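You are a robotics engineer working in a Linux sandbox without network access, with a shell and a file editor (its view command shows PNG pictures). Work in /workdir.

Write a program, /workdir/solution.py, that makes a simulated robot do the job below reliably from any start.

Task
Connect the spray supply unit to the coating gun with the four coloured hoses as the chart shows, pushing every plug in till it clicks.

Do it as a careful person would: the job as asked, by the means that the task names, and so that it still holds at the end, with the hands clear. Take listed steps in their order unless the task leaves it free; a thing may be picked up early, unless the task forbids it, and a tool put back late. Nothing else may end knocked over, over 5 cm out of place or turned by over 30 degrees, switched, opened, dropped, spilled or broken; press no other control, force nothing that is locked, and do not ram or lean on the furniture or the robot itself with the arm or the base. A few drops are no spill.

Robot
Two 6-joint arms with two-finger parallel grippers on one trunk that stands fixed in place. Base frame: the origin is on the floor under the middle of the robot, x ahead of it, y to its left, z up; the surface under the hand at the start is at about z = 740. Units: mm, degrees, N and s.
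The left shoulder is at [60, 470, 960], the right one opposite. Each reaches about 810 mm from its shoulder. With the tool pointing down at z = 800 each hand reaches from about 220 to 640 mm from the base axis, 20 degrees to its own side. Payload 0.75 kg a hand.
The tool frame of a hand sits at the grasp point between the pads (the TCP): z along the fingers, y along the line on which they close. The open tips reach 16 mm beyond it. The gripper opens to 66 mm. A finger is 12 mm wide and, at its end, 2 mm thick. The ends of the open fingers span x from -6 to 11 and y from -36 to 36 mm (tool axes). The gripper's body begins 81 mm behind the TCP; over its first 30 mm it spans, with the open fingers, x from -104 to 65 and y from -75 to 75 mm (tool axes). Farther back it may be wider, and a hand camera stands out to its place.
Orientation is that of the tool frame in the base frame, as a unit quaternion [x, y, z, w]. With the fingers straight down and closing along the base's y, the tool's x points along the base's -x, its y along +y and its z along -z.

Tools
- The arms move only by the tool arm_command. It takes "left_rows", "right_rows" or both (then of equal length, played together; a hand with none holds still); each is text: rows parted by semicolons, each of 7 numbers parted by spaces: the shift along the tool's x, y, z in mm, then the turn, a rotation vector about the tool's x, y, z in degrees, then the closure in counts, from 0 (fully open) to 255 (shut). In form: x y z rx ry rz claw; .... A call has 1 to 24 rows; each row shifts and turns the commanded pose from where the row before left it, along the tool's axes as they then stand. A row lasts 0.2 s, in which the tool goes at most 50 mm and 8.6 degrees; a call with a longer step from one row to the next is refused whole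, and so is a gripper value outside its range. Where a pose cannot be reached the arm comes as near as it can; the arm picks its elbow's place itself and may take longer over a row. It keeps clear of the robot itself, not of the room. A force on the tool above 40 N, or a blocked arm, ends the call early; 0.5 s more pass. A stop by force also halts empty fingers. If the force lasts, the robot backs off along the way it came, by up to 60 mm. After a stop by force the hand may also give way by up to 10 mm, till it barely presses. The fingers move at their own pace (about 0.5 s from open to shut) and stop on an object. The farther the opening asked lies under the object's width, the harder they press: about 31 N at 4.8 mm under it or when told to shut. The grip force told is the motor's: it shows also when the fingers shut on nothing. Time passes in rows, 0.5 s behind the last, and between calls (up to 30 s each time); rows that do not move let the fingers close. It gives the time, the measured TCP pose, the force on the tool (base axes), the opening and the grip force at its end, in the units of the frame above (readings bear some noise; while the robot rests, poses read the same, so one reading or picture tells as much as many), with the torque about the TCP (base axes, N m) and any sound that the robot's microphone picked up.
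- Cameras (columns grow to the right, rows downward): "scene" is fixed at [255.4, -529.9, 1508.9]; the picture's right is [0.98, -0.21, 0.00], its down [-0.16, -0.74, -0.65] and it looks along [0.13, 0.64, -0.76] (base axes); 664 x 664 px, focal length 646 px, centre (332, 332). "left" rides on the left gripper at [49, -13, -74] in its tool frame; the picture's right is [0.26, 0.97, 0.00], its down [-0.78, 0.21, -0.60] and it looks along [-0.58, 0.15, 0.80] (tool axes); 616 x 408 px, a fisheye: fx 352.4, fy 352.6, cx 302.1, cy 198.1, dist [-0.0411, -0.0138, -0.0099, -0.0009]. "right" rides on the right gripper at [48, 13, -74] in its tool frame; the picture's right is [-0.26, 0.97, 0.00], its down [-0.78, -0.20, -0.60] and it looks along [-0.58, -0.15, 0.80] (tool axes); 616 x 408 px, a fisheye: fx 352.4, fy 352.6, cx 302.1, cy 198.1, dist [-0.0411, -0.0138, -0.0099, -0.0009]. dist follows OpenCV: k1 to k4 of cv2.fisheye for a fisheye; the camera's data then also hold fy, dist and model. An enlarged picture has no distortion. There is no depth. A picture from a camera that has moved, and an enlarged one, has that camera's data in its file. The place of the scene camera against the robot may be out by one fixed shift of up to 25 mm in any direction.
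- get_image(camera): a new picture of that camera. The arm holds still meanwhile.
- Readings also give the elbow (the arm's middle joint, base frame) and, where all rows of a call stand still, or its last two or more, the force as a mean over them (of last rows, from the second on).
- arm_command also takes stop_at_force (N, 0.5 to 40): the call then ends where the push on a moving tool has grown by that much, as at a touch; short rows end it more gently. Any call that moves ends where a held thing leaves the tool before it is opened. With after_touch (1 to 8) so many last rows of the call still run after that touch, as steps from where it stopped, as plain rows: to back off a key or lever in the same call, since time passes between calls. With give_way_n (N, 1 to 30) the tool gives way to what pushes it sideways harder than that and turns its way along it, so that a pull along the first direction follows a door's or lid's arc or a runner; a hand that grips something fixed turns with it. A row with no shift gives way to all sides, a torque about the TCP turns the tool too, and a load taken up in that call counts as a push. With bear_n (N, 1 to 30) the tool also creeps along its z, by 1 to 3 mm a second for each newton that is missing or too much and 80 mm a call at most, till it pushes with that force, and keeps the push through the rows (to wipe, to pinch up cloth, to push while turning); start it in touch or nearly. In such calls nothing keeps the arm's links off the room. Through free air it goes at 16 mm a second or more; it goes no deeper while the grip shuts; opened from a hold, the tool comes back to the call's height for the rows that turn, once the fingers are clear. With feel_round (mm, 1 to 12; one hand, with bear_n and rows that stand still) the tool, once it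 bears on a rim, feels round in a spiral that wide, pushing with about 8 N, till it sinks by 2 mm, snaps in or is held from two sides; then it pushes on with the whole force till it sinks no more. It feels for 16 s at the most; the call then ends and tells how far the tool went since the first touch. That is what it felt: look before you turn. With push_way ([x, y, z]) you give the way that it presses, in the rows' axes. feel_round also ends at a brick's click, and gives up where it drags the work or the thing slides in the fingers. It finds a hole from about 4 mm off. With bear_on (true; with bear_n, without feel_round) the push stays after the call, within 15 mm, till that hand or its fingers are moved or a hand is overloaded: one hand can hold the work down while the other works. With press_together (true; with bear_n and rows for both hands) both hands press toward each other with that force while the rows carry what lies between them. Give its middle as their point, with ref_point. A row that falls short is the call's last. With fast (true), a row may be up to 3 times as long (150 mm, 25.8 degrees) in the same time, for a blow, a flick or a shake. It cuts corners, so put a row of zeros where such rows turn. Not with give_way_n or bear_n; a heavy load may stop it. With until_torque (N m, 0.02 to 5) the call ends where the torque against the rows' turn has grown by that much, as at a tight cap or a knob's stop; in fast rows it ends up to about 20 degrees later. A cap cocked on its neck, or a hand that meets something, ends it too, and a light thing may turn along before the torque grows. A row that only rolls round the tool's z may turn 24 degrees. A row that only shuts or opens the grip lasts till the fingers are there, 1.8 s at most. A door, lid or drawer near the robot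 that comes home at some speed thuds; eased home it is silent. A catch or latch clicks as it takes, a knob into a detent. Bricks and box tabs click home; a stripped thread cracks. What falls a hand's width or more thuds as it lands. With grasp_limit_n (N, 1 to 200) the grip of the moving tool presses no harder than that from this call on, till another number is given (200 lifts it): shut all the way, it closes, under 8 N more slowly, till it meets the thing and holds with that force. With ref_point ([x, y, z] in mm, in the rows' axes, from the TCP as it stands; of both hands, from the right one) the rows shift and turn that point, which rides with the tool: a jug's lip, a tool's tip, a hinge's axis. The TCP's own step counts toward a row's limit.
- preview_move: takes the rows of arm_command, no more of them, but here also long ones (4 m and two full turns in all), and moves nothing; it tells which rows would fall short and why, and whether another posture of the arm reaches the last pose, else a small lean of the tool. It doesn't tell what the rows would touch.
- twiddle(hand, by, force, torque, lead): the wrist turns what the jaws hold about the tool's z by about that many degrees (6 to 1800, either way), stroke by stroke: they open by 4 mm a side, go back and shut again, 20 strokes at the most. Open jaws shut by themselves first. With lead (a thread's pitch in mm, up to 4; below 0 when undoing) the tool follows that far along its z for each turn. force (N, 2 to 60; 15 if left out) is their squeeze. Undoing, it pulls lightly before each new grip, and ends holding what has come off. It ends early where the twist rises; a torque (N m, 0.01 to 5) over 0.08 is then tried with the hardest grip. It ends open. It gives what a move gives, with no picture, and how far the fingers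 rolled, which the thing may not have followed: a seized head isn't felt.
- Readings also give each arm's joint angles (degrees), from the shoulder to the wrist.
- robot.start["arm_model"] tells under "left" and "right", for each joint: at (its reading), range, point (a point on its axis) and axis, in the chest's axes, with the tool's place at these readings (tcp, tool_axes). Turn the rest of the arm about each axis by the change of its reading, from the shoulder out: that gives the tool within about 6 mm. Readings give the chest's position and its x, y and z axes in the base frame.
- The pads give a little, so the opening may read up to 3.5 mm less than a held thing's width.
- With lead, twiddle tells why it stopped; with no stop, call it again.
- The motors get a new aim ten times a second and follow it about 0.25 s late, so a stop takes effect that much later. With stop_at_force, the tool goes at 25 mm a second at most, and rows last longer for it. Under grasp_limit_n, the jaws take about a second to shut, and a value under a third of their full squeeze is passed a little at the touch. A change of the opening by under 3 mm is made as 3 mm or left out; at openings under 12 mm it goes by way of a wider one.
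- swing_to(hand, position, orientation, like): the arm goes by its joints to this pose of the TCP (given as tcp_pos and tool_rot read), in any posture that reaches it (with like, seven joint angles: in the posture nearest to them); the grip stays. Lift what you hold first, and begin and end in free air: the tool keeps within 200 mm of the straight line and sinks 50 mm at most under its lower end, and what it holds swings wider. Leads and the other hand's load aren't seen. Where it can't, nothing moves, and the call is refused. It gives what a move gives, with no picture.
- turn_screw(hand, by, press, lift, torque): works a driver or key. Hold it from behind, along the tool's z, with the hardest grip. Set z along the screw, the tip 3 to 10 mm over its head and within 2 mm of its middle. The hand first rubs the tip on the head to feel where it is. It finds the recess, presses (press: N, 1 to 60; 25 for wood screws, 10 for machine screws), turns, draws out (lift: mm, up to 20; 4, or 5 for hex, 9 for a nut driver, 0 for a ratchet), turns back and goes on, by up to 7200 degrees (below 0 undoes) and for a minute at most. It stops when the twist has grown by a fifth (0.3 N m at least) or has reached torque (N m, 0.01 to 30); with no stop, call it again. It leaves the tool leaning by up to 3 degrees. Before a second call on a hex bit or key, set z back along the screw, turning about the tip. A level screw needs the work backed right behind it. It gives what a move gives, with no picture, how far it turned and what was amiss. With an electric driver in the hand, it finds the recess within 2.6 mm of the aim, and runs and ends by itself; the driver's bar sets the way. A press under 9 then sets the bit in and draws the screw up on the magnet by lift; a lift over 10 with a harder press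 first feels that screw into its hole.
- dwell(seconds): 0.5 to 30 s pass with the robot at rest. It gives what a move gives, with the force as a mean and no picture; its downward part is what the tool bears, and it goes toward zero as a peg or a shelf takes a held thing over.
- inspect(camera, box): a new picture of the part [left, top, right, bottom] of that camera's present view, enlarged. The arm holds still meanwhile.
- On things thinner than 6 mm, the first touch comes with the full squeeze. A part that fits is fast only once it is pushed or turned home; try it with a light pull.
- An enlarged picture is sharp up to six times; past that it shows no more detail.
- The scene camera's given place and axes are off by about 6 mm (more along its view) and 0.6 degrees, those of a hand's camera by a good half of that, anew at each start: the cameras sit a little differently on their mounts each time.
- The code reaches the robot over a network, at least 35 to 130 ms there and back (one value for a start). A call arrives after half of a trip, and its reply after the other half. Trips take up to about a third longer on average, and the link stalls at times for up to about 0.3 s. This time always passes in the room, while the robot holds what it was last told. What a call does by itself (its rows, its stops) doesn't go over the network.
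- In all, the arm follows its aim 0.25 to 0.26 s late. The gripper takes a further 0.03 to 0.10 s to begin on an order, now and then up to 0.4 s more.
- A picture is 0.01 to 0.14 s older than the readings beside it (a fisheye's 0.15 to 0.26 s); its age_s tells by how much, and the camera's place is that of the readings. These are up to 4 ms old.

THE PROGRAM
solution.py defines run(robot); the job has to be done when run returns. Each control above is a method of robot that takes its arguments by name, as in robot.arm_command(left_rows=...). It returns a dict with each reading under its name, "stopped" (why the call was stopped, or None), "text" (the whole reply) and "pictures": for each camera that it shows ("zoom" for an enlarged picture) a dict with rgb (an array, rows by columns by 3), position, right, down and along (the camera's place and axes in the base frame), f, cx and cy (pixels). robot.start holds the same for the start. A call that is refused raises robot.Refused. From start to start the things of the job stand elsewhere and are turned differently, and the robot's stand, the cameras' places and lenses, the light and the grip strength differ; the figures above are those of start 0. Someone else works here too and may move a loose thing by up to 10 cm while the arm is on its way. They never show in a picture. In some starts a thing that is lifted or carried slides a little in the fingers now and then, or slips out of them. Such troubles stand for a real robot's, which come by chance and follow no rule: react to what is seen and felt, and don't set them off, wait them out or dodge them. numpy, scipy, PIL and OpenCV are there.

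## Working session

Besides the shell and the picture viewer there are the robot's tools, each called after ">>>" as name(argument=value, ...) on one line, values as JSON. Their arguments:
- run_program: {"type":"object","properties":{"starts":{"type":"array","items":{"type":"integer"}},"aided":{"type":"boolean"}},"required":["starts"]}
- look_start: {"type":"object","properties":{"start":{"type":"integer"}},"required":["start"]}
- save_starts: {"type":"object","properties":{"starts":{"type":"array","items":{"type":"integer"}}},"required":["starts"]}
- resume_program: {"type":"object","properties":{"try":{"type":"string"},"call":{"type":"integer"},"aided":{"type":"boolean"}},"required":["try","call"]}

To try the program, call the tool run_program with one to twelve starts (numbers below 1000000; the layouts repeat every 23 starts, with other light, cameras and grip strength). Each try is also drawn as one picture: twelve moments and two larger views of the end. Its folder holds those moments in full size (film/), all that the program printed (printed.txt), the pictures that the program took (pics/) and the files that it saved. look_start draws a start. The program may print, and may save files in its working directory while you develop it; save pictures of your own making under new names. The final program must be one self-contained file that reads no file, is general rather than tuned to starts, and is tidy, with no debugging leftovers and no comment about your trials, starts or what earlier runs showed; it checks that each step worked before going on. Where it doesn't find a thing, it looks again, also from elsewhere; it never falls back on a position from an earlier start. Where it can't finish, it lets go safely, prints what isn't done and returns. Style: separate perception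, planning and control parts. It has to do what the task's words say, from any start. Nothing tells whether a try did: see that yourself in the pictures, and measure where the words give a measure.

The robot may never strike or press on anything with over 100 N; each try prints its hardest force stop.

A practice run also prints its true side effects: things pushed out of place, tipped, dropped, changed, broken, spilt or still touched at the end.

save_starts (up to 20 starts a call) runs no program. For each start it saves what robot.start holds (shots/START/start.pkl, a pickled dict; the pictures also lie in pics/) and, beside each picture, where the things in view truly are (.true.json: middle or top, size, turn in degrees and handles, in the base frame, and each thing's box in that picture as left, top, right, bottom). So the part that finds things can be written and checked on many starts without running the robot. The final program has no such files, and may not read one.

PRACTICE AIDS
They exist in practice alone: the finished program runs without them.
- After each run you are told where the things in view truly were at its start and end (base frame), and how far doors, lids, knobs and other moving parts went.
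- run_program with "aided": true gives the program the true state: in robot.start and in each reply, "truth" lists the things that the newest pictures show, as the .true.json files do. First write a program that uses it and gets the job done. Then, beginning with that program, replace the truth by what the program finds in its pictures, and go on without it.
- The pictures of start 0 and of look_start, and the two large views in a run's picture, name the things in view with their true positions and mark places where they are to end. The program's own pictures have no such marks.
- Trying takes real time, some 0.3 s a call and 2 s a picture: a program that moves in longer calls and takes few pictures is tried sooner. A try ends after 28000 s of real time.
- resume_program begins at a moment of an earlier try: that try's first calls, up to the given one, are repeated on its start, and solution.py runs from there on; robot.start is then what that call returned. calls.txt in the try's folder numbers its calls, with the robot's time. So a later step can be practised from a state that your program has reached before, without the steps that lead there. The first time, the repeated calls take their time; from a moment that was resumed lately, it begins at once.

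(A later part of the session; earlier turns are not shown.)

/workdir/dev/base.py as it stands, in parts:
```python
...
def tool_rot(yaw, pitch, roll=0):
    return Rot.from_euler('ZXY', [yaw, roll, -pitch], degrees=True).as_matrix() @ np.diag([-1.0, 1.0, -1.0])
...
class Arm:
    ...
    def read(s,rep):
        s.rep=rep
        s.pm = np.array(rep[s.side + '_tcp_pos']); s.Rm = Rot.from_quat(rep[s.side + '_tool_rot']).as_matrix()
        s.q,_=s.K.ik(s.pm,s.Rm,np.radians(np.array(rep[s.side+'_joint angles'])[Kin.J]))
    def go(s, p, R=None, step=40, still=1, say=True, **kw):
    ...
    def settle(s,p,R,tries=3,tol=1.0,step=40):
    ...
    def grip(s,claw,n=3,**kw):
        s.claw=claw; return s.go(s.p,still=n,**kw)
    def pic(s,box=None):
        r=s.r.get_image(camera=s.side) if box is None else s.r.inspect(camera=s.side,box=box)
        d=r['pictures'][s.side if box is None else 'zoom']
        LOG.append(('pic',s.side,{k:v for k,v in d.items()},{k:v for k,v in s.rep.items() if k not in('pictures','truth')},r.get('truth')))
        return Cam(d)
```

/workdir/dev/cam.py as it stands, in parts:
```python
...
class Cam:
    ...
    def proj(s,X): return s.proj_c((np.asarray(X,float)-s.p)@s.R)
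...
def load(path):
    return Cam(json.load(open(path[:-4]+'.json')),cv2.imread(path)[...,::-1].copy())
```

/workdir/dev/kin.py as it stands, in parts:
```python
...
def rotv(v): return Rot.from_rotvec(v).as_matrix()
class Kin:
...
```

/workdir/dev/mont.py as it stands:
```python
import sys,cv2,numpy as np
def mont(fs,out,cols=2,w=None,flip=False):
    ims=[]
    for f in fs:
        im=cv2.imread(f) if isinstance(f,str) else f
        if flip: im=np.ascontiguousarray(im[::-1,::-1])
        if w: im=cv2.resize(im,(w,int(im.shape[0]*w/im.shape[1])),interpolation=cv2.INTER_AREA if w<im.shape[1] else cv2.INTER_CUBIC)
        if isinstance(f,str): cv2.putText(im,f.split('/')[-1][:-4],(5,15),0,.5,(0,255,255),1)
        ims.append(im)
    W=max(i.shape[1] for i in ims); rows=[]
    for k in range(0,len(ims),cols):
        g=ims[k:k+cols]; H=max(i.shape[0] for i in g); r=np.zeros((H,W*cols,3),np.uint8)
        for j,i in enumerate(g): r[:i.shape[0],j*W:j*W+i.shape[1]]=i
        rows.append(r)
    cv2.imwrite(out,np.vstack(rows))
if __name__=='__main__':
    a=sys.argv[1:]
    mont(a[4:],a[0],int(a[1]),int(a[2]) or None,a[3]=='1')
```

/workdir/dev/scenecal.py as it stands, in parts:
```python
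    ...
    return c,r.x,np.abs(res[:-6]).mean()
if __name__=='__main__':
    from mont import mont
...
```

View /workdir/tmp/m.png

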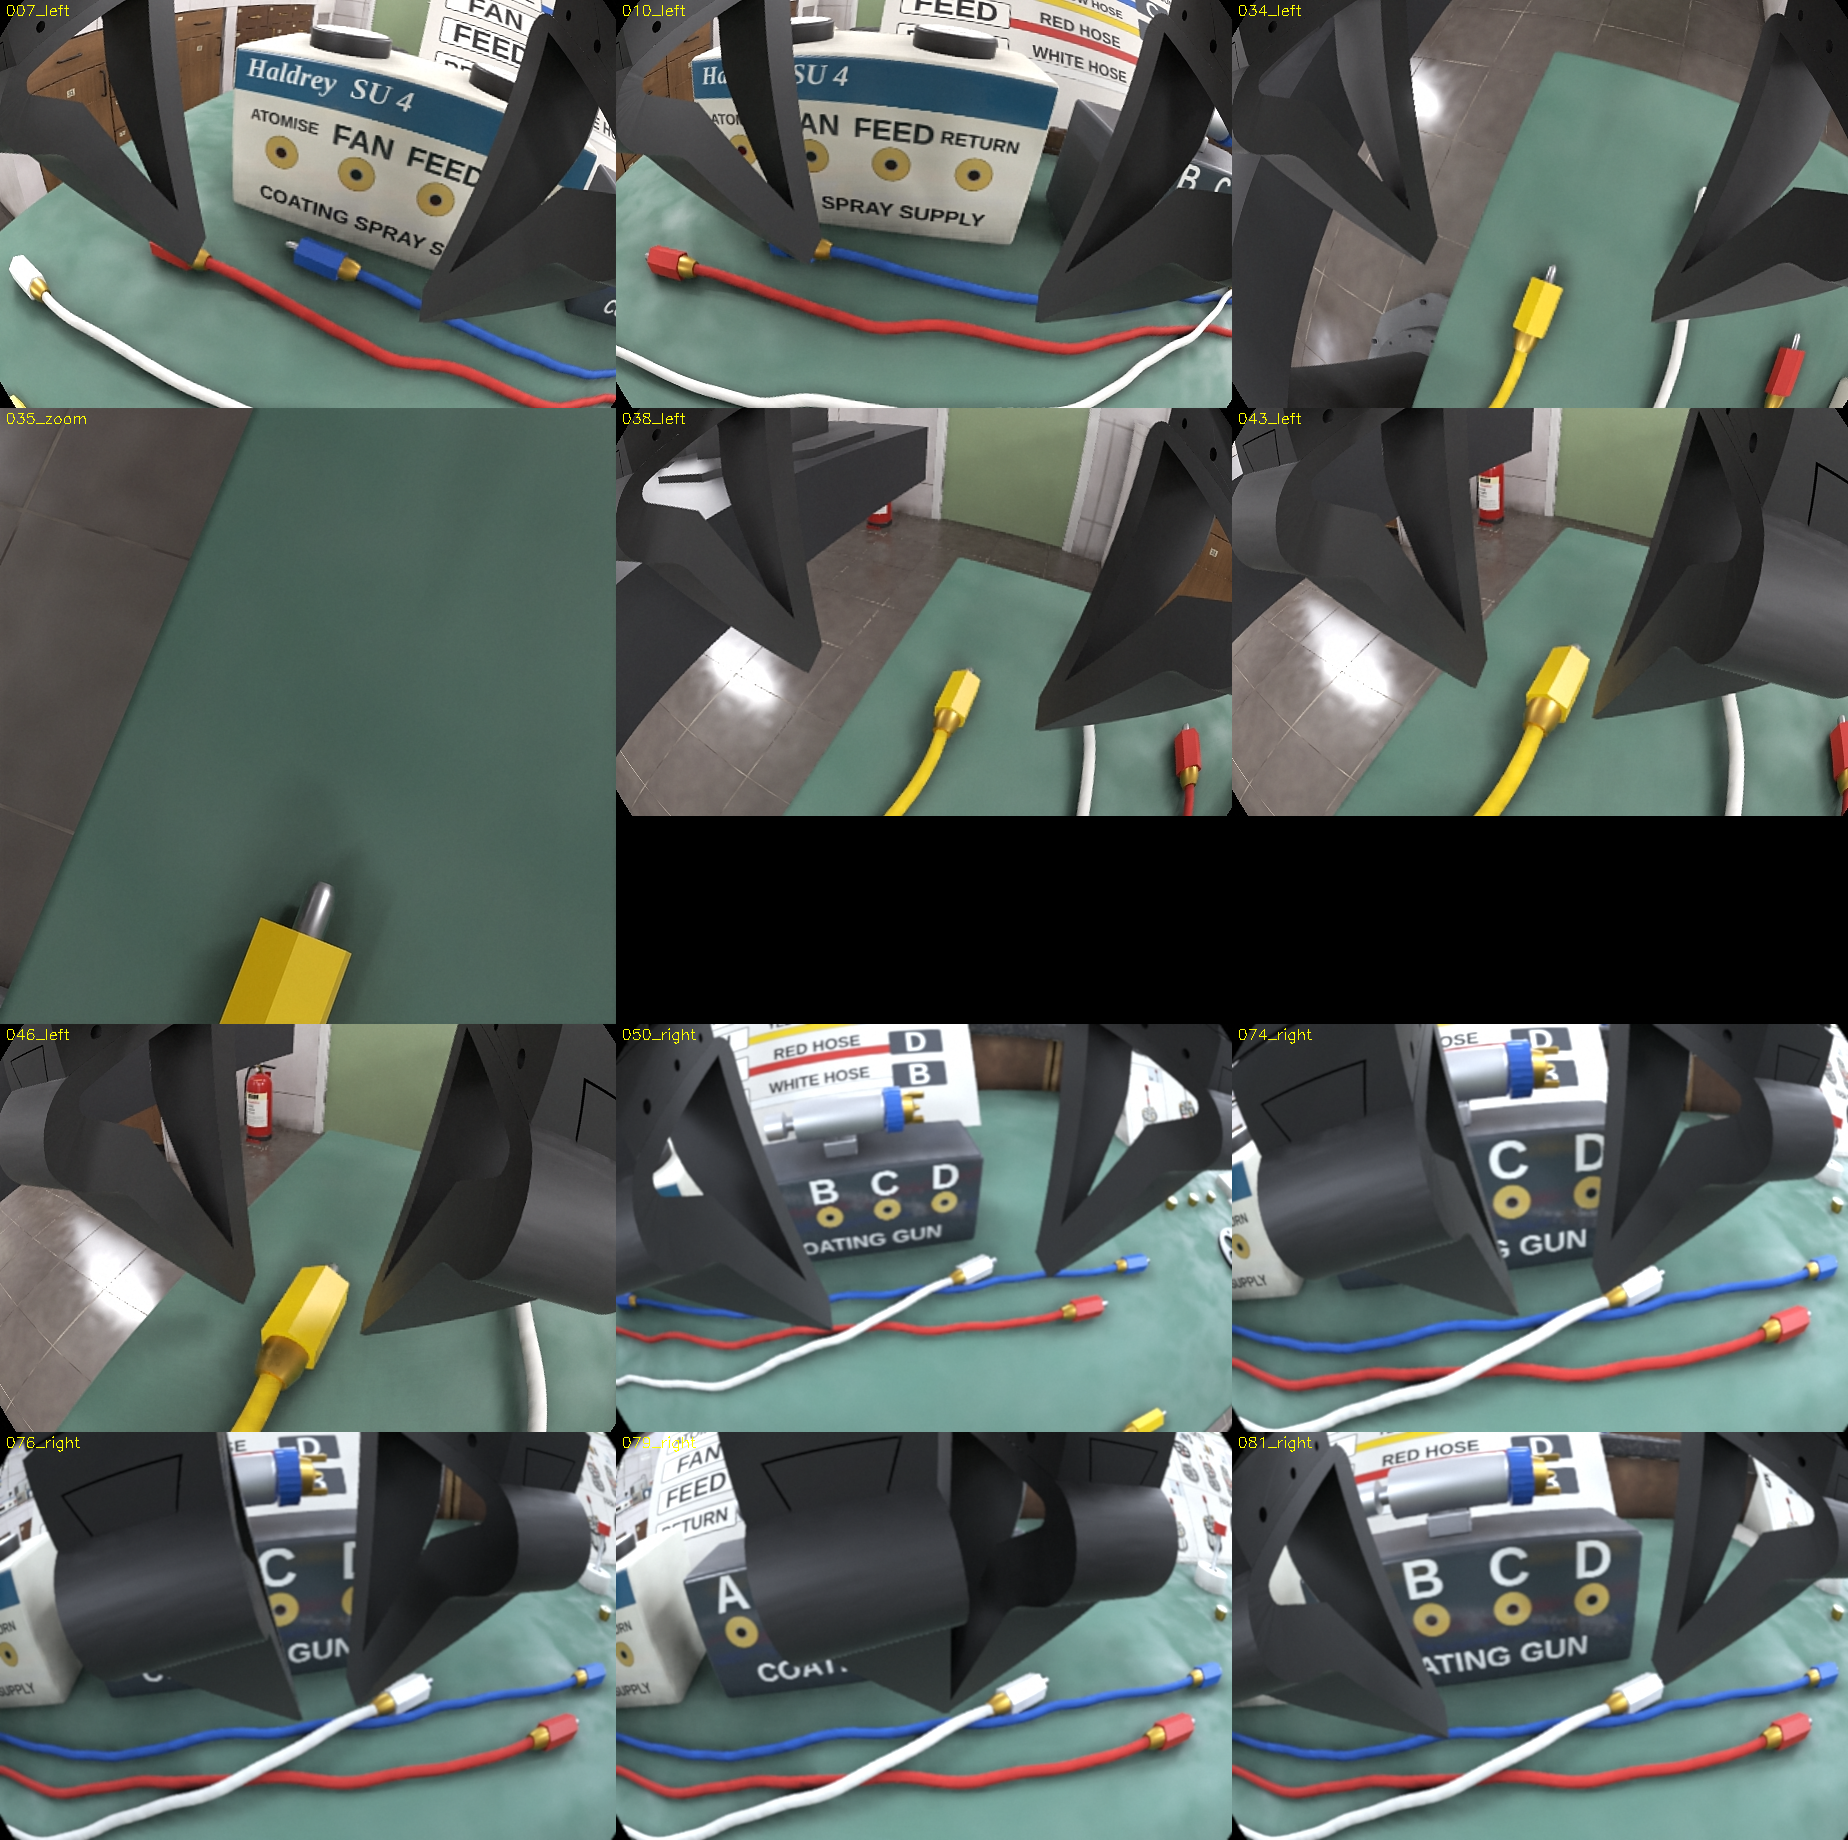

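```bash
cd /workdir; cat > dev/face.py <<'EOF'
import sys; sys.path.insert(0,'dev')
from cam import *
from kin import *
from scipy.optimize import least_squares
from scipy.ndimage import map_coordinates
import pickle
np.set_printoptions(suppress=True,precision=2,linewidth=200)
OFF=np.array([36,82,128,174,281,327,373,419.])
def rings(rgb):
    f=rgb.astype(np.float32); y=((f[...,0]+f[...,1])/2-f[...,2])/(f.sum(2)/3+20)
    m=((y>.33)&(f[...,1]>.72*f[...,0])&(f[...,0]>f[...,1])).astype(np.uint8)
    cs,h=cv2.findContours(m,cv2.RETR_CCOMP,cv2.CHAIN_APPROX_NONE); out=[]
    for c,hh in zip(cs,h[0] if h is not None else []):
        if hh[3]>=0 or hh[2]<0 or len(c)<20: continue
        e=cv2.fitEllipse(c); a=cv2.contourArea(c)
        if abs(a/(np.pi*e[1][0]*e[1][1]/4)-1)<.06 and e[1][0]>.4*e[1][1]: out.append([*e[0],e[1][1]])
    return np.array(out).reshape(-1,3)
def edges(cam,F,P,N,reach):
    u=cam.proj(P); n=cam.proj(P+.1*N)-u
    return u,n
def model(X,Y):
    P=[];T=[];N=[];ch=[]
    a=np.arange(24)*np.pi/12; d=np.c_[0*a,np.cos(a),np.sin(a)]; t=np.c_[0*a,-np.sin(a),np.cos(a)]
    for o in OFF:
        P.append(np.array([X,Y-o,788])+11*d); N.append(d); T.append(t); ch+= [0]*24
    y=np.arange(8,205,5.)
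    for z,s in [(823,-1)]:
        P.append(np.c_[X+0*y,Y-y,z+0*y]); N.append(np.tile([0,0,s],(len(y),1))); T.append(np.tile([0,1,0],(len(y),1))); ch+=[1]*len(y)
    return np.vstack(P),np.vstack(T).astype(float),np.vstack(N).astype(float),np.array(ch)
def fit(cam,tcp,X,Y,x0=None,show=None):
    p0,R0=cam.p.copy(),cam.R.copy()
    def put(x):
        D=rotv(np.radians(x[3:])); cam.R=D@R0; cam.p=tcp+x[:3]+D@(p0-tcp)
    S=np.c_[np.full(8,X),Y-OFF,np.full(8,788)]
    r=rings(cam.rgb)
    if len(r)<2: return None
    best=None
    for k in range(8):
      for i in range(len(r)):
        x=np.zeros(6)
        def f1(x): put(x); return np.r_[cam.proj(S[k])-r[i,:2],x[:3]/5,x[3:]/3]
        put(x)
        if np.linalg.norm(cam.proj(S[k])-r[i,:2])>70: continue
        x=least_squares(f1,x).x
        def f2(x):
            put(x); d=np.linalg.norm(cam.proj(S)[None]-r[:,None,:2],axis=2).min(1); return np.r_[d,x[:3]/5,x[3:]/3]
        s=least_squares(f2,x,loss='soft_l1')
        if best is None or s.cost<best.cost: best=s
    if best is None: return None
    x=best.x
    f=cam.rgb.astype(np.float32); chans=[(f[...,0]+f[...,1])/2-f[...,2],-f[...,0]]
    P,T,N,ch=model(X,Y)
    for reach in [8,4,2]:
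        put(x); u=cam.proj(P); t=cam.proj(P+.1*T)-u; n=np.c_[-t[:,1],t[:,0]]; n/=np.linalg.norm(n,axis=1)[:,None]
        n*=np.sign(((cam.proj(P+.1*N)-u)*n).sum(1))[:,None]
        s=np.arange(-reach-1,reach+1.01,.25); pts=u[:,None]+n[:,None]*s[None,:,None]
        v=np.where(ch[:,None]==0,*[map_coordinates(c,[pts[...,1],pts[...,0]],order=1,cval=np.nan) for c in chans])
        g=v[:,:-8]-v[:,8:]; g=np.nan_to_num(g,nan=-1); k=g.argmax(1); ok=(g.max(1)>18)&(k>0)&(k<g.shape[1]-1)
        w=np.clip(g-.6*g.max(1)[:,None],0,None); off=(w*s[4:-4]).sum(1)/(w.sum(1)+1e-9); tgt=u+n*off[:,None]
        def f3(x): put(x); return np.r_[((cam.proj(P[ok])-tgt[ok])*n[ok]).sum(1)/.4,x[:3]/30,x[3:]/10]
        sol=least_squares(f3,x,loss='cauchy'); x=sol.x
    res=f3(x)[:-6]*.4
    cov=np.linalg.inv(sol.jac.T@sol.jac)
    return x,len(r),(np.abs(res)<.8).sum(),np.median(np.abs(res)),np.sqrt(np.diag(cov)),np.median(res[ch[ok]==0])
if __name__=='__main__':
  for run in sys.argv[1:]:
    LOG=pickle.load(open(run+'/log.pkl','rb'))
    for e in LOG:
        if e[0]!='pic': continue
        side,d,rep=e[1:4]; cam=Cam(d); tcp=np.array(rep[side+'_tcp_pos']); Rt=Rot.from_quat(rep[side+'_tool_rot']).as_matrix()
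        o=fit(cam,tcp,510,350)
        if o is None: continue
        print(side[0],tcp.round(),np.array(rep[side+'_joint angles'])[Kin.J].round(),'dp',o[0][:3].round(1),'dr',o[0][3:].round(1),'tool',(Rt.T@o[0][:3]).round(1),(Rt.T@o[0][3:]).round(1),o[1:3],round(o[3],2),round(o[5],2),o[4][[2,4,5]])
EOF
python3 dev/face.py runs/006_start0 runs/006_start23 | sed 's/  */ /g;s/np.int64//'
```

```text
l [348. 250. 898.] [ 41. 4. 118. -9. 51. 46.] dp [14.2 5.4 5.7] dr [-1.8 5.2 6.8] tool [-15. 5.4 -3.1] [ 0.6 5.2 -7. ] (3, (91)) 0.23 0.28 [0.59 0.3 0.49]
l [399. 251. 830.] [ 39. 16. 120. -25. 31. 59.] dp [11.4 7.6 5.3] dr [-2.2 5.6 7. ] tool [-12.6 7.5 -1. ] [-0.4 5.6 -7.3] (3, (82)) 0.23 0.35 [0.5 0.39 0.43]
l [400. 198. 830.] [ 42. 19. 115. -15. 29. 34.] dp [15.6 4.4 6.5] dr [-2.1 7.8 7.2] tool [-14.6 9.4 -1.7] [ 1.9 6.6 -8.3] (2, (84)) 0.19 0.18 [0.4 0.33 0.32]
l [380. 149. 831.] [ 53. 27. 100. -25. 50. 90.] dp [14.6 7.7 9.1] dr [-1.3 7.1 7.6] tool [-18.5 2.2 -3. ] [-3.8 7.1 -6.8] (4, (117)) 0.2 0.34 [0.54 0.34 0.15]
l [399. 100. 830.] [ 47. 25. 109. 4. 15. 47.] dp [17.1 6.5 5.5] dr [-2. 8.6 6.7] tool [-18.7 3.7 -1.5] [-1.4 5. -9.8] (4, (95)) 0.22 0.26 [0.45 0.3 0.09]
l [326. 332. 862.] [ 27. -3. 136. 1. 37. -4.] dp [12.2 -1.3 10.7] dr [-1.7 6.1 7.5] tool [-12.9 4.9 -8.6] [ 3.1 4.4 -8.2] (4, (141)) 0.25 0.32 [1.02 0.48 0.12]
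l [399. 248. 831.] [ 48. 26. 106. -37. 58. 67.] dp [9.4 7.8 6.1] dr [-1.9 4. 6.5] tool [-9.6 9.6 1.1] [ 0.3 6.4 -4.6] (3, (80)) 0.24 0.37 [0.72 0.56 0.48]
l [379. 231. 899.] [ 37. 15. 102. 0. 63. 37.] dp [11.3 3.7 2.8] dr [-1.3 4.2 6.5] tool [-11.2 3.7 -2.9] [ 1.4 4.2 -6.4] (5, (112)) 0.25 0.32 [0.37 0.22 0.31]
l [400. 249. 830.] [ 39. 16. 120. -24. 31. 58.] dp [11.6 7.3 5.1] dr [-2.1 5.6 7.1] tool [-12.6 7.3 -0.9] [-0.4 5.6 -7.4] (4, (83)) 0.19 0.37 [0.48 0.38 0.42]
r [350. -22. 901.] [60. 36. 68. -9. 72. 63.] dp [11.4 -3.6 8.1] dr [-2.7 3.6 3.2] tool [-12.6 -3.6 -6. ] [ 2.2 3.6 -3.6] (3, (72)) 0.21 0.14 [1.54 0.64 0.75]
r [400. -20. 829.] [ 59. 44. 70. -20. 57. 68.] dp [ 8.8 -3.4 6.5] dr [-3.1 4.6 3. ] tool [-10.5 -3.4 -3.1] [ 1.9 4.6 -3.9] (3, (63)) 0.28 0.23 [1.05 0.65 0.51]
r [400. 22. 832.] [56. 38. 86. -3. 21. 64.] dp [ 8.4 -2.3 5. ] dr [-3. 4.2 3.1] tool [-9.8 0.6 -2.2] [ 2.7 5.2 -1.6] (4, (165)) 0.27 0.34 [0.63 0.38 0.08]
r [ 380. -100. 829.] [ 52. 27. 101. -13. 34. 32.] dp [ 4.7 -3.9 5. ] dr [-3. 3.2 3.1] tool [-3.7 -5.7 -4. ] [-0.1 4.3 -3.2] (4, (107)) 0.27 0.22 [1.22 0.57 0.11]
r [330. -40. 859.] [ 61. 35. 78. -10. 64. 76.] dp [10.9 -1.1 10.8] dr [-3.1 4.4 2.7] tool [-12.6 0.9 -8.8] [ 3.3 3.7 -3.3] (2, (50)) 0.21 0.13 [2.45 0.92 0.78]
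r [402. -20. 830.] [ 59. 44. 69. -20. 58. 68.] dp [ 8.9 -3.7 6.6] dr [-3.1 4.5 3.1] tool [-10.6 -3.7 -3.2] [ 1.8 4.5 -3.9] (3, (63)) 0.29 0.24 [0.96 0.6 0.54]
r [402. -20. 830.] [ 59. 44. 69. -20. 58. 68.] dp [10.8 -1.4 6.4] dr [-3.7 5.1 1.9] tool [-12.3 -1.4 -2.3] [ 2.9 5.1 -3.1] (2, (48)) 0.31 0.24 [1.23 0.72 0.89]
r [402. -20. 830.] [ 59. 44. 69. -20. 58. 68.] dp [ 9.6 -1.6 7.1] dr [-3.7 5.1 2.3] tool [-11.4 -1.6 -3.4] [ 2.7 5. -3.4] (3, (53)) 0.32 0.26 [1.2 0.75 0.2 ]
r [402. -20. 829.] [ 59. 44. 69. -20. 58. 68.] dp [12.8 -3.7 8.5] dr [-3.1 6.7 3.1] tool [-14.9 -3.6 -3.6] [ 1.9 6.7 -4. ] (2, (54)) 0.27 0.2 [0.89 0.54 0.27]
r [402. -19. 829.] [ 59. 44. 69. -20. 58. 68.] dp [ 1.9 -0.6 11.8] dr [-4.6 4.9 0.8] tool [ -5.8 -0.6 -10.5] [ 4.1 4.9 -2.3] (2, (42)) 0.24 0.14 [1.38 0.97 0.76]
r [402. -19. 828.] [ 59. 44. 69. -20. 58. 68.] dp [ 8.9 -3.8 6.8] dr [-3. 4.7 3.1] tool [-10.7 -3.8 -3.3] [ 1.8 4.7 -3.9] (3, (62)) 0.27 0.24 [0.97 0.61 0.53]
l [350. 249. 899.] [ 41. 4. 118. -8. 50. 46.] dp [10.4 -1.5 7.1] dr [-0.6 5.7 8.2] tool [-11.5 -1.5 -5.2] [-0.8 5.7 -8.2] (3, (96)) 0.23 0.35 [0.61 0.38 0.55]
l [401. 250. 831.] [ 39. 16. 120. -25. 31. 59.] dp [8.4 5.6 6.5] dr [-1.7 6.9 7.9] tool [-10.1 5.6 -3.2] [-1.1 6.8 -8.1] (3, (84)) 0.18 0.29 [0.47 0.37 0.15]
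l [400. 200. 831.] [ 42. 19. 115. -16. 28. 34.] dp [10.3 5.3 7.7] dr [-1.9 8. 7.4] tool [-10. 8.6 -4.5] [ 1.7 6.9 -8.5] (2, (80)) 0.13 0.12 [0.43 0.34 0.27]
l [380. 151. 830.] [ 53. 27. 100. -26. 50. 89.] dp [ 9.3 6.7 10.4] dr [-1.4 7.4 7.4] tool [-14. 3.2 -5.9] [-3.7 7.5 -6.5] (5, (113)) 0.22 0.29 [0.57 0.33 0.14]
l [400. 100. 829.] [ 47. 25. 108. 5. 15. 47.] dp [12.4 7.1 7.4] dr [-2.2 9.7 6.3] tool [-15. 3.4 -4.9] [-1.3 6.2 -9.9] (3, (98)) 0.3 0.27 [0.55 0.38 0.11]
l [328. 331. 860.] [ 27. -2. 135. 1. 37. -4.] dp [ 6.9 1.8 12.2] dr [-1.7 6.3 7.3] tool [ -7.1 5. -11.1] [ 3.2 4.6 -8. ] (4, (139)) 0.26 0.36 [1.07 0.5 0.12]
l [401. 249. 830.] [ 48. 26. 107. -38. 58. 67.] dp [6.5 9. 8.3] dr [-1.8 5.4 6.7] tool [-7.4 11.7 -1.2] [ 0.4 7.7 -4.1] (3, (76)) 0.16 0.16 [0.62 0.48 0.43]
l [381. 231. 899.] [ 37. 15. 102. -0. 63. 37.] dp [5.9 5.3 4.9] dr [-1.6 4.4 6.1] tool [-5.9 5.3 -4.9] [ 1.6 4.4 -6.1] (5, (109)) 0.24 0.34 [0.39 0.23 0.33]
l [400. 250. 830.] [ 39. 16. 120. -24. 31. 58.] dp [8.7 5.6 7.2] dr [-1.6 7.1 8. ] tool [-10.6 5.6 -3.8] [-1.2 7.1 -8.1] (3, (84)) 0.19 0.22 [0.48 0.37 0.16]
r [349. -20. 900.] [60. 36. 68. -9. 72. 63.] dp [17.6 -1.6 13.3] dr [-3.3 4.9 1.9] tool [-19.7 -1.6 -10.1] [ 2.9 4.9 -2.4] (3, (87)) 0.21 0.18 [1.17 0.48 0.51]
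r [400. -20. 829.] [ 59. 44. 70. -20. 58. 69.] dp [11.3 -6.6 11.5] dr [-2.7 4.9 2.8] tool [-14.5 -6.5 -6.9] [ 1.6 4.9 -3.5] (3, (60)) 0.26 0.19 [0.92 0.58 0.53]
r [400. 22. 831.] [56. 38. 86. -2. 20. 63.] dp [10.8 -7. 6.8] dr [-2.6 4.6 2.9] tool [-13.3 -2.6 -5.1] [ 2.4 5.4 -1.1] (4, (141)) 0.25 0.34 [0.66 0.4 0.08]
r [380. -99. 830.] [ 52. 27. 101. -13. 34. 32.] dp [ 7.6 -4.5 12.2] dr [-2.8 3.9 2.1] tool [ -8.2 -7.7 -10. ] [-0.3 4.8 -2.1] (4, (82)) 0.23 0.16 [1.28 0.61 0.33]
r [330. -40. 861.] [ 62. 34. 78. -11. 64. 76.] dp [15.8 -1.1 15.4] dr [-3.1 4.8 1.5] tool [-18.2 1.6 -12.4] [ 3.5 4.2 -2.1] (2, (52)) 0.18 0.16 [2.25 0.8 1.01]
r [402. -20. 830.] [ 59. 44. 70. -20. 58. 68.] dp [11.2 -6.6 11.1] dr [-2.7 4.9 2.8] tool [-14.4 -6.6 -6.6] [ 1.6 4.9 -3.5] (3, (61)) 0.27 0.21 [0.96 0.61 0.54]
r [402. -20. 830.] [ 59. 44. 70. -20. 58. 68.] dp [13.6 -3.6 10.8] dr [-3.6 5.7 1.4] tool [-16.5 -3.7 -5.5] [ 2.9 5.7 -2.6] (2, (51)) 0.28 0.22 [1.07 0.64 0.85]
r [402. -20. 831.] [ 59. 44. 70. -21. 58. 68.] dp [ 8.8 -8.5 11. ] dr [-2.1 4.2 3.7] tool [-12.1 -8.6 -7.2] [ 0.7 4.2 -4.2] (2, (39)) 0.23 0.18 [1.24 0.86 1.12]
r [401. -19. 831.] [ 59. 44. 70. -20. 58. 68.] dp [14.2 -6.1 11.3] dr [-2.8 6. 2.7] tool [-17.2 -6.1 -5.7] [ 1.7 6. -3.5] (2, (52)) 0.24 0.18 [0.88 0.53 0.24]
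r [401. -19. 832.] [ 59. 44. 70. -21. 58. 69.] dp [16.3 -8.7 10.6] dr [-2.4 6.2 3.4] tool [-19. -8.7 -4.2] [ 1. 6.2 -4. ] (2, (40)) 0.21 0.14 [1.21 0.58 0.35]
r [401. -19. 832.] [ 59. 43. 70. -20. 58. 68.] dp [11.5 -6.7 11.1] dr [-2.7 5.1 2.7] tool [-14.6 -6.6 -6.4] [ 1.6 5.1 -3.5] (3, (60)) 0.25 0.22 [0.9 0.58 0.54]
```

```bash
cd /workdir; cat > dev/handcal.py <<'EOF'
import sys; sys.path.insert(0,'dev')
from face import *
for s in range(25):
  st=pickle.load(open(f'shots/{s}/start.pkl','rb')); line=f'{s:2d} '
  for side in ['left','right']:
    c=Cam(st['pictures'][side]); tcp=np.array(st[side+'_tcp_pos'])
    th=[t for t in json.load(open(f'shots/{s}/pics/000_{side}.true.json'))['things'] if 'box' in t and ('plug' in t['name'] or 'nut' in t['name'])]
    th=[t for t in th if t['box'][0]>2 and t['box'][1]>2 and t['box'][2]<613 and t['box'][3]<405]
    if len(th)<4: line+=' '*50; continue
    X=np.array([t['centre'] for t in th]); b=np.array([t['box'] for t in th],float); uv=(b[:,:2]+b[:,2:])/2
    p0,R0=c.p.copy(),c.R.copy()
    def f(x):
        D=rotv(np.radians(x[3:])); c.R=D@R0; c.p=tcp+x[:3]+D@(p0-tcp)
        return np.r_[(c.proj(X)-uv).ravel(),x[:3]/15,x[3:]/8]
    r=least_squares(f,np.zeros(6),loss='cauchy'); res=f(r.x)
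    line+=f'{side[0]} n{len(th)} {r.x[:3].round(0)} {r.x[3:].round(1)} {np.median(np.abs(res[:-6])):.1f}'.ljust(50)
  print(line)
EOF
python3 dev/handcal.py
```

```text
 0 l n5 [ 4.  5. -1.] [-1.8  2.2  5.7] 0.1           r n6 [ 3. -0.  5.] [-2.7  0.9  2.9] 0.2           
 1 l n5 [-1. -4.  3.] [0.  1.1 4.1] 0.1              r n7 [ 4. -2.  2.] [ 1.6  4.  -0.2] 0.2           
 2                                                   r n5 [-8.  6.  6.] [ 3.  -0.6 -1.9] 0.2           
 3 l n4 [-5.  6.  4.] [-0.7  1.7  0.3] 0.2           r n5 [12. -8. -2.] [-2.8 -1.  -1.2] 0.1           
 4 l n6 [ -0.   4. -10.] [ 1.5 -1.6 -0.1] 0.1        r n7 [-4.  1.  6.] [1.6 2.7 0.6] 0.2              
 5                                                   r n5 [ 3. -5.  2.] [ 1.8  2.3 -0.8] 0.1           
 6 l n6 [-1. -3.  2.] [-5.8  3.2  0.6] 0.1           r n4 [-10.   4.   2.] [ 2.4 -0.3 -2.7] 0.1        
 7                                                   r n4 [-4. -3.  5.] [ 0.8  0.8 -1.3] 0.2           
 8 l n6 [-7. -2.  8.] [-3.8 -0.2  3.7] 0.2           r n7 [ 4. -1.  2.] [-0.7  0.3  5.2] 0.2           
 9 l n4 [ 2. -2.  5.] [-1.4 -1.9  2.8] 0.2           r n6 [ 4. -3. -2.] [0.4 1.4 2.3] 0.2              
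10                                                   r n5 [-5. -6. -4.] [ 0.4  0.3 -0.3] 0.3           
11 l n5 [-5.  2.  5.] [ 0.2 -0.5  0. ] 0.1           r n5 [ 6. -4. -2.] [-2.   0.8 -1.4] 0.1           
12 l n7 [-5. -0.  4.] [-0.1  0.9  0.6] 0.3           r n7 [ 2. -1. -2.] [ 1.   2.3 -2.1] 0.2           
13 l n5 [-4.  4.  2.] [-0.3 -0.6  2.4] 0.1           r n6 [-4.  0. -7.] [ 1.1  1.3 -4.1] 0.2           
14                                                   r n5 [ 3.  8. -4.] [2.2 0.  2.4] 0.3              
15                                                   r n6 [ 4. -2.  3.] [1.8 2.6 0. ] 0.2              
16                                                   r n4 [ 0.  3. -4.] [ 0.8 -1.6 -1.5] 0.3           
17 l n5 [-1.  3. -1.] [-0.3 -1.2 -2.6] 0.1           r n6 [-2. -5.  5.] [ 1.1  2.1 -0.4] 0.3           
18 l n5 [20.  0. -6.] [ 4.2 -3.5 -0.8] 0.1                                                             
19 l n5 [-5.  4. -8.] [ 0.4 -1.9  4.8] 0.2           r n4 [-6. 11.  4.] [ 4.3 -1.3 -0.7] 0.3           
20 l n6 [ 0. -3.  4.] [-2.8  2.4  0.3] 0.2           r n7 [2. 4. 5.] [2.6 0.9 1.2] 0.2                 
21 l n7 [ 6. -3. -7.] [ 0.3 -1.2 -0.7] 0.3           r n5 [-1. 11. -1.] [ 0.7 -2.5 -0.3] 0.3           
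22 l n4 [ 1. -4.  4.] [ 0.3 -0.5  0.4] 0.3           r n6 [-4.  0.  3.] [-0.4 -0.2  2.5] 0.3           
23 l n6 [-0.  9.  1.] [-2.   2.7  5.3] 0.2           r n6 [ 7. -5.  7.] [-2.1  1.   2.7] 0.3           
24 l n5 [0. 0. 8.] [-0.1  0.7  4. ] 0.1              r n6 [-1. -1.  9.] [1.7 4.1 0.1] 0.1              
```

```bash
cd /workdir; cat > dev/exp2.py <<'EOF'
def run(robot):
  try:
    L, R = Arm(robot, 'left'), Arm(robot, 'right')
    D=rotv(np.radians([-2,2.5,6.5])); d=np.array([4,5,2.])
    def to(p,o,n=2): L.settle(np.array(p)-d,D.T@tool_rot(*o),n)
    to((295,370,810),(90,-25),1); L.pic(); L.pic([220,40,400,220])
    to((260,345,800),(0,30),1); L.pic();  L.pic([220,40,400,220])
    L.grip(128)
    to((302,315,800),(90,15)); L.pic()
    to((302,340,770),(90,15)); L.pic()
    to((302,340,760),(90,15),1); 
    to((302,340,754),(90,15),1); L.pic()
    print(L.grip(255,4)['text']); L.pic()
    to((302,340,800),(90,15),1); L.pic(); L.pic([220,20,400,200])
    to((380,280,820),(30,15),1); L.pic()
    to((420,268,797),(0,15)); L.pic(); L.pic([220,20,400,200])
    R.settle((400,100,830),tool_rot(70,45),1); R.pic(); R.pic([200,100,400,300])
    to((455,268,797),(0,15)); L.pic()
    to((470,268,797),(0,15)); L.pic(); L.pic([150,20,450,320]); robot.inspect(camera='scene',box=[280,150,420,290])
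  finally:
    pickle.dump(LOG,open('log.pkl','wb'))
EOF
cat dev/kin.py dev/cam.py dev/base.py dev/exp2.py > solution.py
```

```text
(no output)
```

>>> run_program(starts=[0], aided=true)

```text
start 0: the program ran to its end; ended at 32 s after 38 calls; force stops 1, the hardest at 52 N; side effects: sg yellow hose a is still touched; picture: runs/007_start0/film.png
truly, at the start (base frame, mm): blue spray hose middle [459.0, 17.0, 744.0]; blue hose plug middle [479.0, 273.0, 747.0], turned -5.0 degrees; blue hose plug middle [439.0, -240.0, 747.0], turned 176.0 degrees; yellow spray hose middle [299.0, 88.0, 744.0]; yellow hose plug middle [302.0, 345.0, 747.0], turned -1.0 degrees; yellow hose plug middle [296.0, -169.0, 747.0], turned 179.0 degrees; red spray hose middle [431.0, 92.0, 744.0]; red hose plug middle [444.0, 348.0, 747.0], turned 2.0 degrees; red hose plug middle [408.0, -164.0, 747.0], turned 177.0 degrees; white spray hose middle [401.0, 160.0, 746.0]; white hose plug middle [369.0, 415.0, 748.0], turned -178.0 degrees; white hose plug middle [468.0, -86.0, 748.0], turned 19.0 degrees
truly, at the end (base frame, mm): blue spray hose middle [459.0, 17.0, 744.0]; blue hose plug middle [479.0, 273.0, 747.0], turned -5.0 degrees; blue hose plug middle [439.0, -240.0, 747.0], turned 176.0 degrees; yellow spray hose middle [323.0, 114.0, 753.0]; yellow hose plug middle [473.0, 270.0, 782.0], turned -90.0 degrees; yellow hose plug middle [284.0, -130.0, 749.0], turned -176.0 degrees; red spray hose middle [431.0, 92.0, 744.0]; red hose plug middle [444.0, 348.0, 747.0], turned 2.0 degrees; red hose plug middle [408.0, -164.0, 747.0], turned 177.0 degrees; white spray hose middle [401.0, 160.0, 746.0]; white hose plug middle [369.0,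 415.0, 748.0], turned -178.0 degrees; white hose plug middle [468.0, -86.0, 748.0], turned 19.0 degrees; hose chart middle [753.0, 54.0, 885.0], turned -88.0 degrees
1 -1.37  4.7 ] [0.5, -5.8, 29.8] 
l cmd [292.98 337.55 748.58] pm [293.8 334.7 758. ] lag [ 2.09  1.99  1.13 -7.37 -1.64  4.82] F [2.0, -0.1, 0.2] open 30.5 0.1 17.6 stopped in row 1 (left hand): the force on the tool passed its limit at 52 N (the readings are from after the stop); the commanded pose is now the measured one
t: 17.6
left_tcp_pos: [293.8, 334.7, 758.0]
left_tool_rot: [-0.665, 0.732, 0.088, 0.119]
left_force: [2.0, -0.1, 0.2]
left_mean force: [-1.38, -5.54, 31.87]
left_moment: [-0.1, -0.09, -0.09]
left_opening: 30.5
left_gripper_force: 0.1
left_joint angles: [40.8, 21.0, 0.0, 133.1, -24.7, 37.2, 146.5]
left_elbow: [183.1, 363.0, 1218.9]
right_tcp_pos: [289.5, -23.0, 1068.8]
right_tool_rot: [0.0, 1.0, -0.006, -0.003]
right_force: [0.4, 1.0, 1.1]
right_mean force: [1.57, 2.53, 1.5]
right_moment: [-0.02, 0.1, 0.03]
right_opening: 66.1
right_gripper_force: 0.1
right_joint angles: [62.8, 35.1, 0.0, 35.9, 0.0, 109.7, 62.7]
right_elbow: [161.1, -273.0, 1171.0]
left joints allow a turn about the tool's z of: [320.0, -30.0]
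chest position: [0.1, 0.0, 960.0]
chest axes: [[1.0, 0.0, 0.0], [0.0, 1.0, 0.0], [0.0, 0.0, 1.0]]
stops so far: 1, the hardest at 52 N
stopped in row 1 (left hand): the force on the tool passed its limit at 52 N (the readings are from after the stop); the commanded pose is now the measured one
  settle l [298. 335. 798.] err [-6.9 -1.3  2.2] [-0.23  2.19  1.92] lag [ 1.96  0.25  0.92 -5.49 -1.98  3.15] [-3.1, 0.0, -12.0] 
  settle l [376. 275. 818.] err [1.6 3.6 2.7] [0.86 0.54 0.12] lag [ 2.33  1.36  1.24 -6.1  -2.32  3.59] [-10.5, 6.8, 4.9] 
  settle l [416. 263. 795.] err [-6.4  1.  -3.2] [-1.13  1.66  1.29] lag [ 2.48  1.41  0.27 -7.32 -1.42  4.85] [-11.2, 6.7, 4.6] 
  settle l [416. 263. 795.] err [-2.3  0.6 -0.4] [-0.08  1.02  0.98] lag [ 2.51  1.33  0.85 -7.49 -1.93  4.73] [-10.2, 9.6, 3.3] 
  settle r [400. 100. 830.] err [-1.5 -4.8 -6.7] [-0.75  0.79 -0.09] lag [-0.    0.6  -0.22 -0.29 -0.5   0.16] [-13.1, -16.6, 6.4] 
  settle l [451. 263. 795.] err [-4.6 -2.5 -2. ] [-0.16  0.91  0.74] lag [ 1.83  1.18  0.75 -6.53 -2.07  3.57] [-7.5, 4.3, 5.1] 
  settle l [451. 263. 795.] err [-1.5  1.1 -1.1] [0.32 0.42 0.45] lag [ 2.    0.02  0.95 -6.62 -2.04  3.3 ] [3.0, -4.1, -1.7] 
  settle l [466. 263. 795.] err [-1.8  1.6 -1.8] [-0.08  0.45  0.75] lag [ 2.15  1.19  0.52 -6.35 -1.88  3.34] [-13.2, 7.2, 3.2] 
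  settle l [466. 263. 795.] err [-1.3  1.3 -1.3] [0.32 0.2  0.34] lag [ 2.4   0.05  0.49 -6.22 -1.72  2.86] [-4.4, 3.5, -4.0]
```

```bash
cd /workdir; head -12 runs/007_start0/printed.txt | cut -c1-220;  ls runs/007_start0/pics/*.png | wc -l; python3 dev/mont.py tmp/m.png 4 480 1 $(ls runs/007_start0/pics/*.png | sed -n '4,30p')
```

```text
  settle l [291. 365. 808.] err [-2.4 -0.9  1. ] [-0.29  0.33  0.01] lag [-0.23  0.95  0.39  0.02 -0.68  0.08] [2.7, -1.0, 7.0] 
  settle l [256. 340. 798.] err [ 4.1 -5.8  9.3] [-3.79  1.3   3.35] lag [ 2.25  1.75  1.68 -6.34  2.7   4.45] [3.8, -0.9, 5.4] 
l cmd [254.7  337.95 802.46] pm [260.1 333.7 807.1] lag [ 2.18  1.62  1.52 -4.79  2.62  3.02] F [0.9, -2.1, 4.0] open 33.0 0.1 8.1 
  settle l [298. 310. 798.] err [ 3.4  4.3 -0.7] [-1.9   2.24  3.27] lag [ 2.88  0.62  0.39 -4.11  0.01  3.25] [-8.6, 7.2, 3.2] 
  settle l [298. 310. 798.] err [ 2.   9.4 -0.3] [0.54 1.3  2.13] lag [ 3.25 -0.23  1.37 -4.35 -0.    3.35] [5.9, -4.3, -2.4] 
  settle l [298. 335. 768.] err [-3.7  6.7 -0.8] [0.71 1.33 1.82] lag [ 2.25  0.52  1.11 -5.19  0.    3.39] [1.4, -4.1, 6.5] 
  settle l [298. 335. 768.] err [1.8 0.6 0.9] [0.28 0.46 0.69] lag [ 2.67 -0.19  0.73 -5.25 -0.41  3.74] [-4.9, 5.2, 1.0] 
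  settle l [298. 335. 758.] err [-0.2 -0.9  1.4] [ 0.14  0.41 -0.07] lag [ 2.4   0.72  1.53 -5.62 -0.65  3.95] [3.2, -1.5, 7.4] 
  settle l [298. 335. 752.] err [ 0.1 -0.8  6.1] [ 0.05  0.06 -0.45] lag [ 2.09  1.83  1.39 -5.91 -1.37  4.7 ] [0.5, -5.8, 29.8] 
l cmd [292.98 337.55 748.58] pm [293.8 334.7 758. ] lag [ 2.09  1.99  1.13 -7.37 -1.64  4.82] F [2.0, -0.1, 0.2] open 30.5 0.1 17.6 stopped in row 1 (left hand): the force on the tool passed its limit at 52 N (the readin
t: 17.6
left_tcp_pos: [293.8, 334.7, 758.0]
22
```

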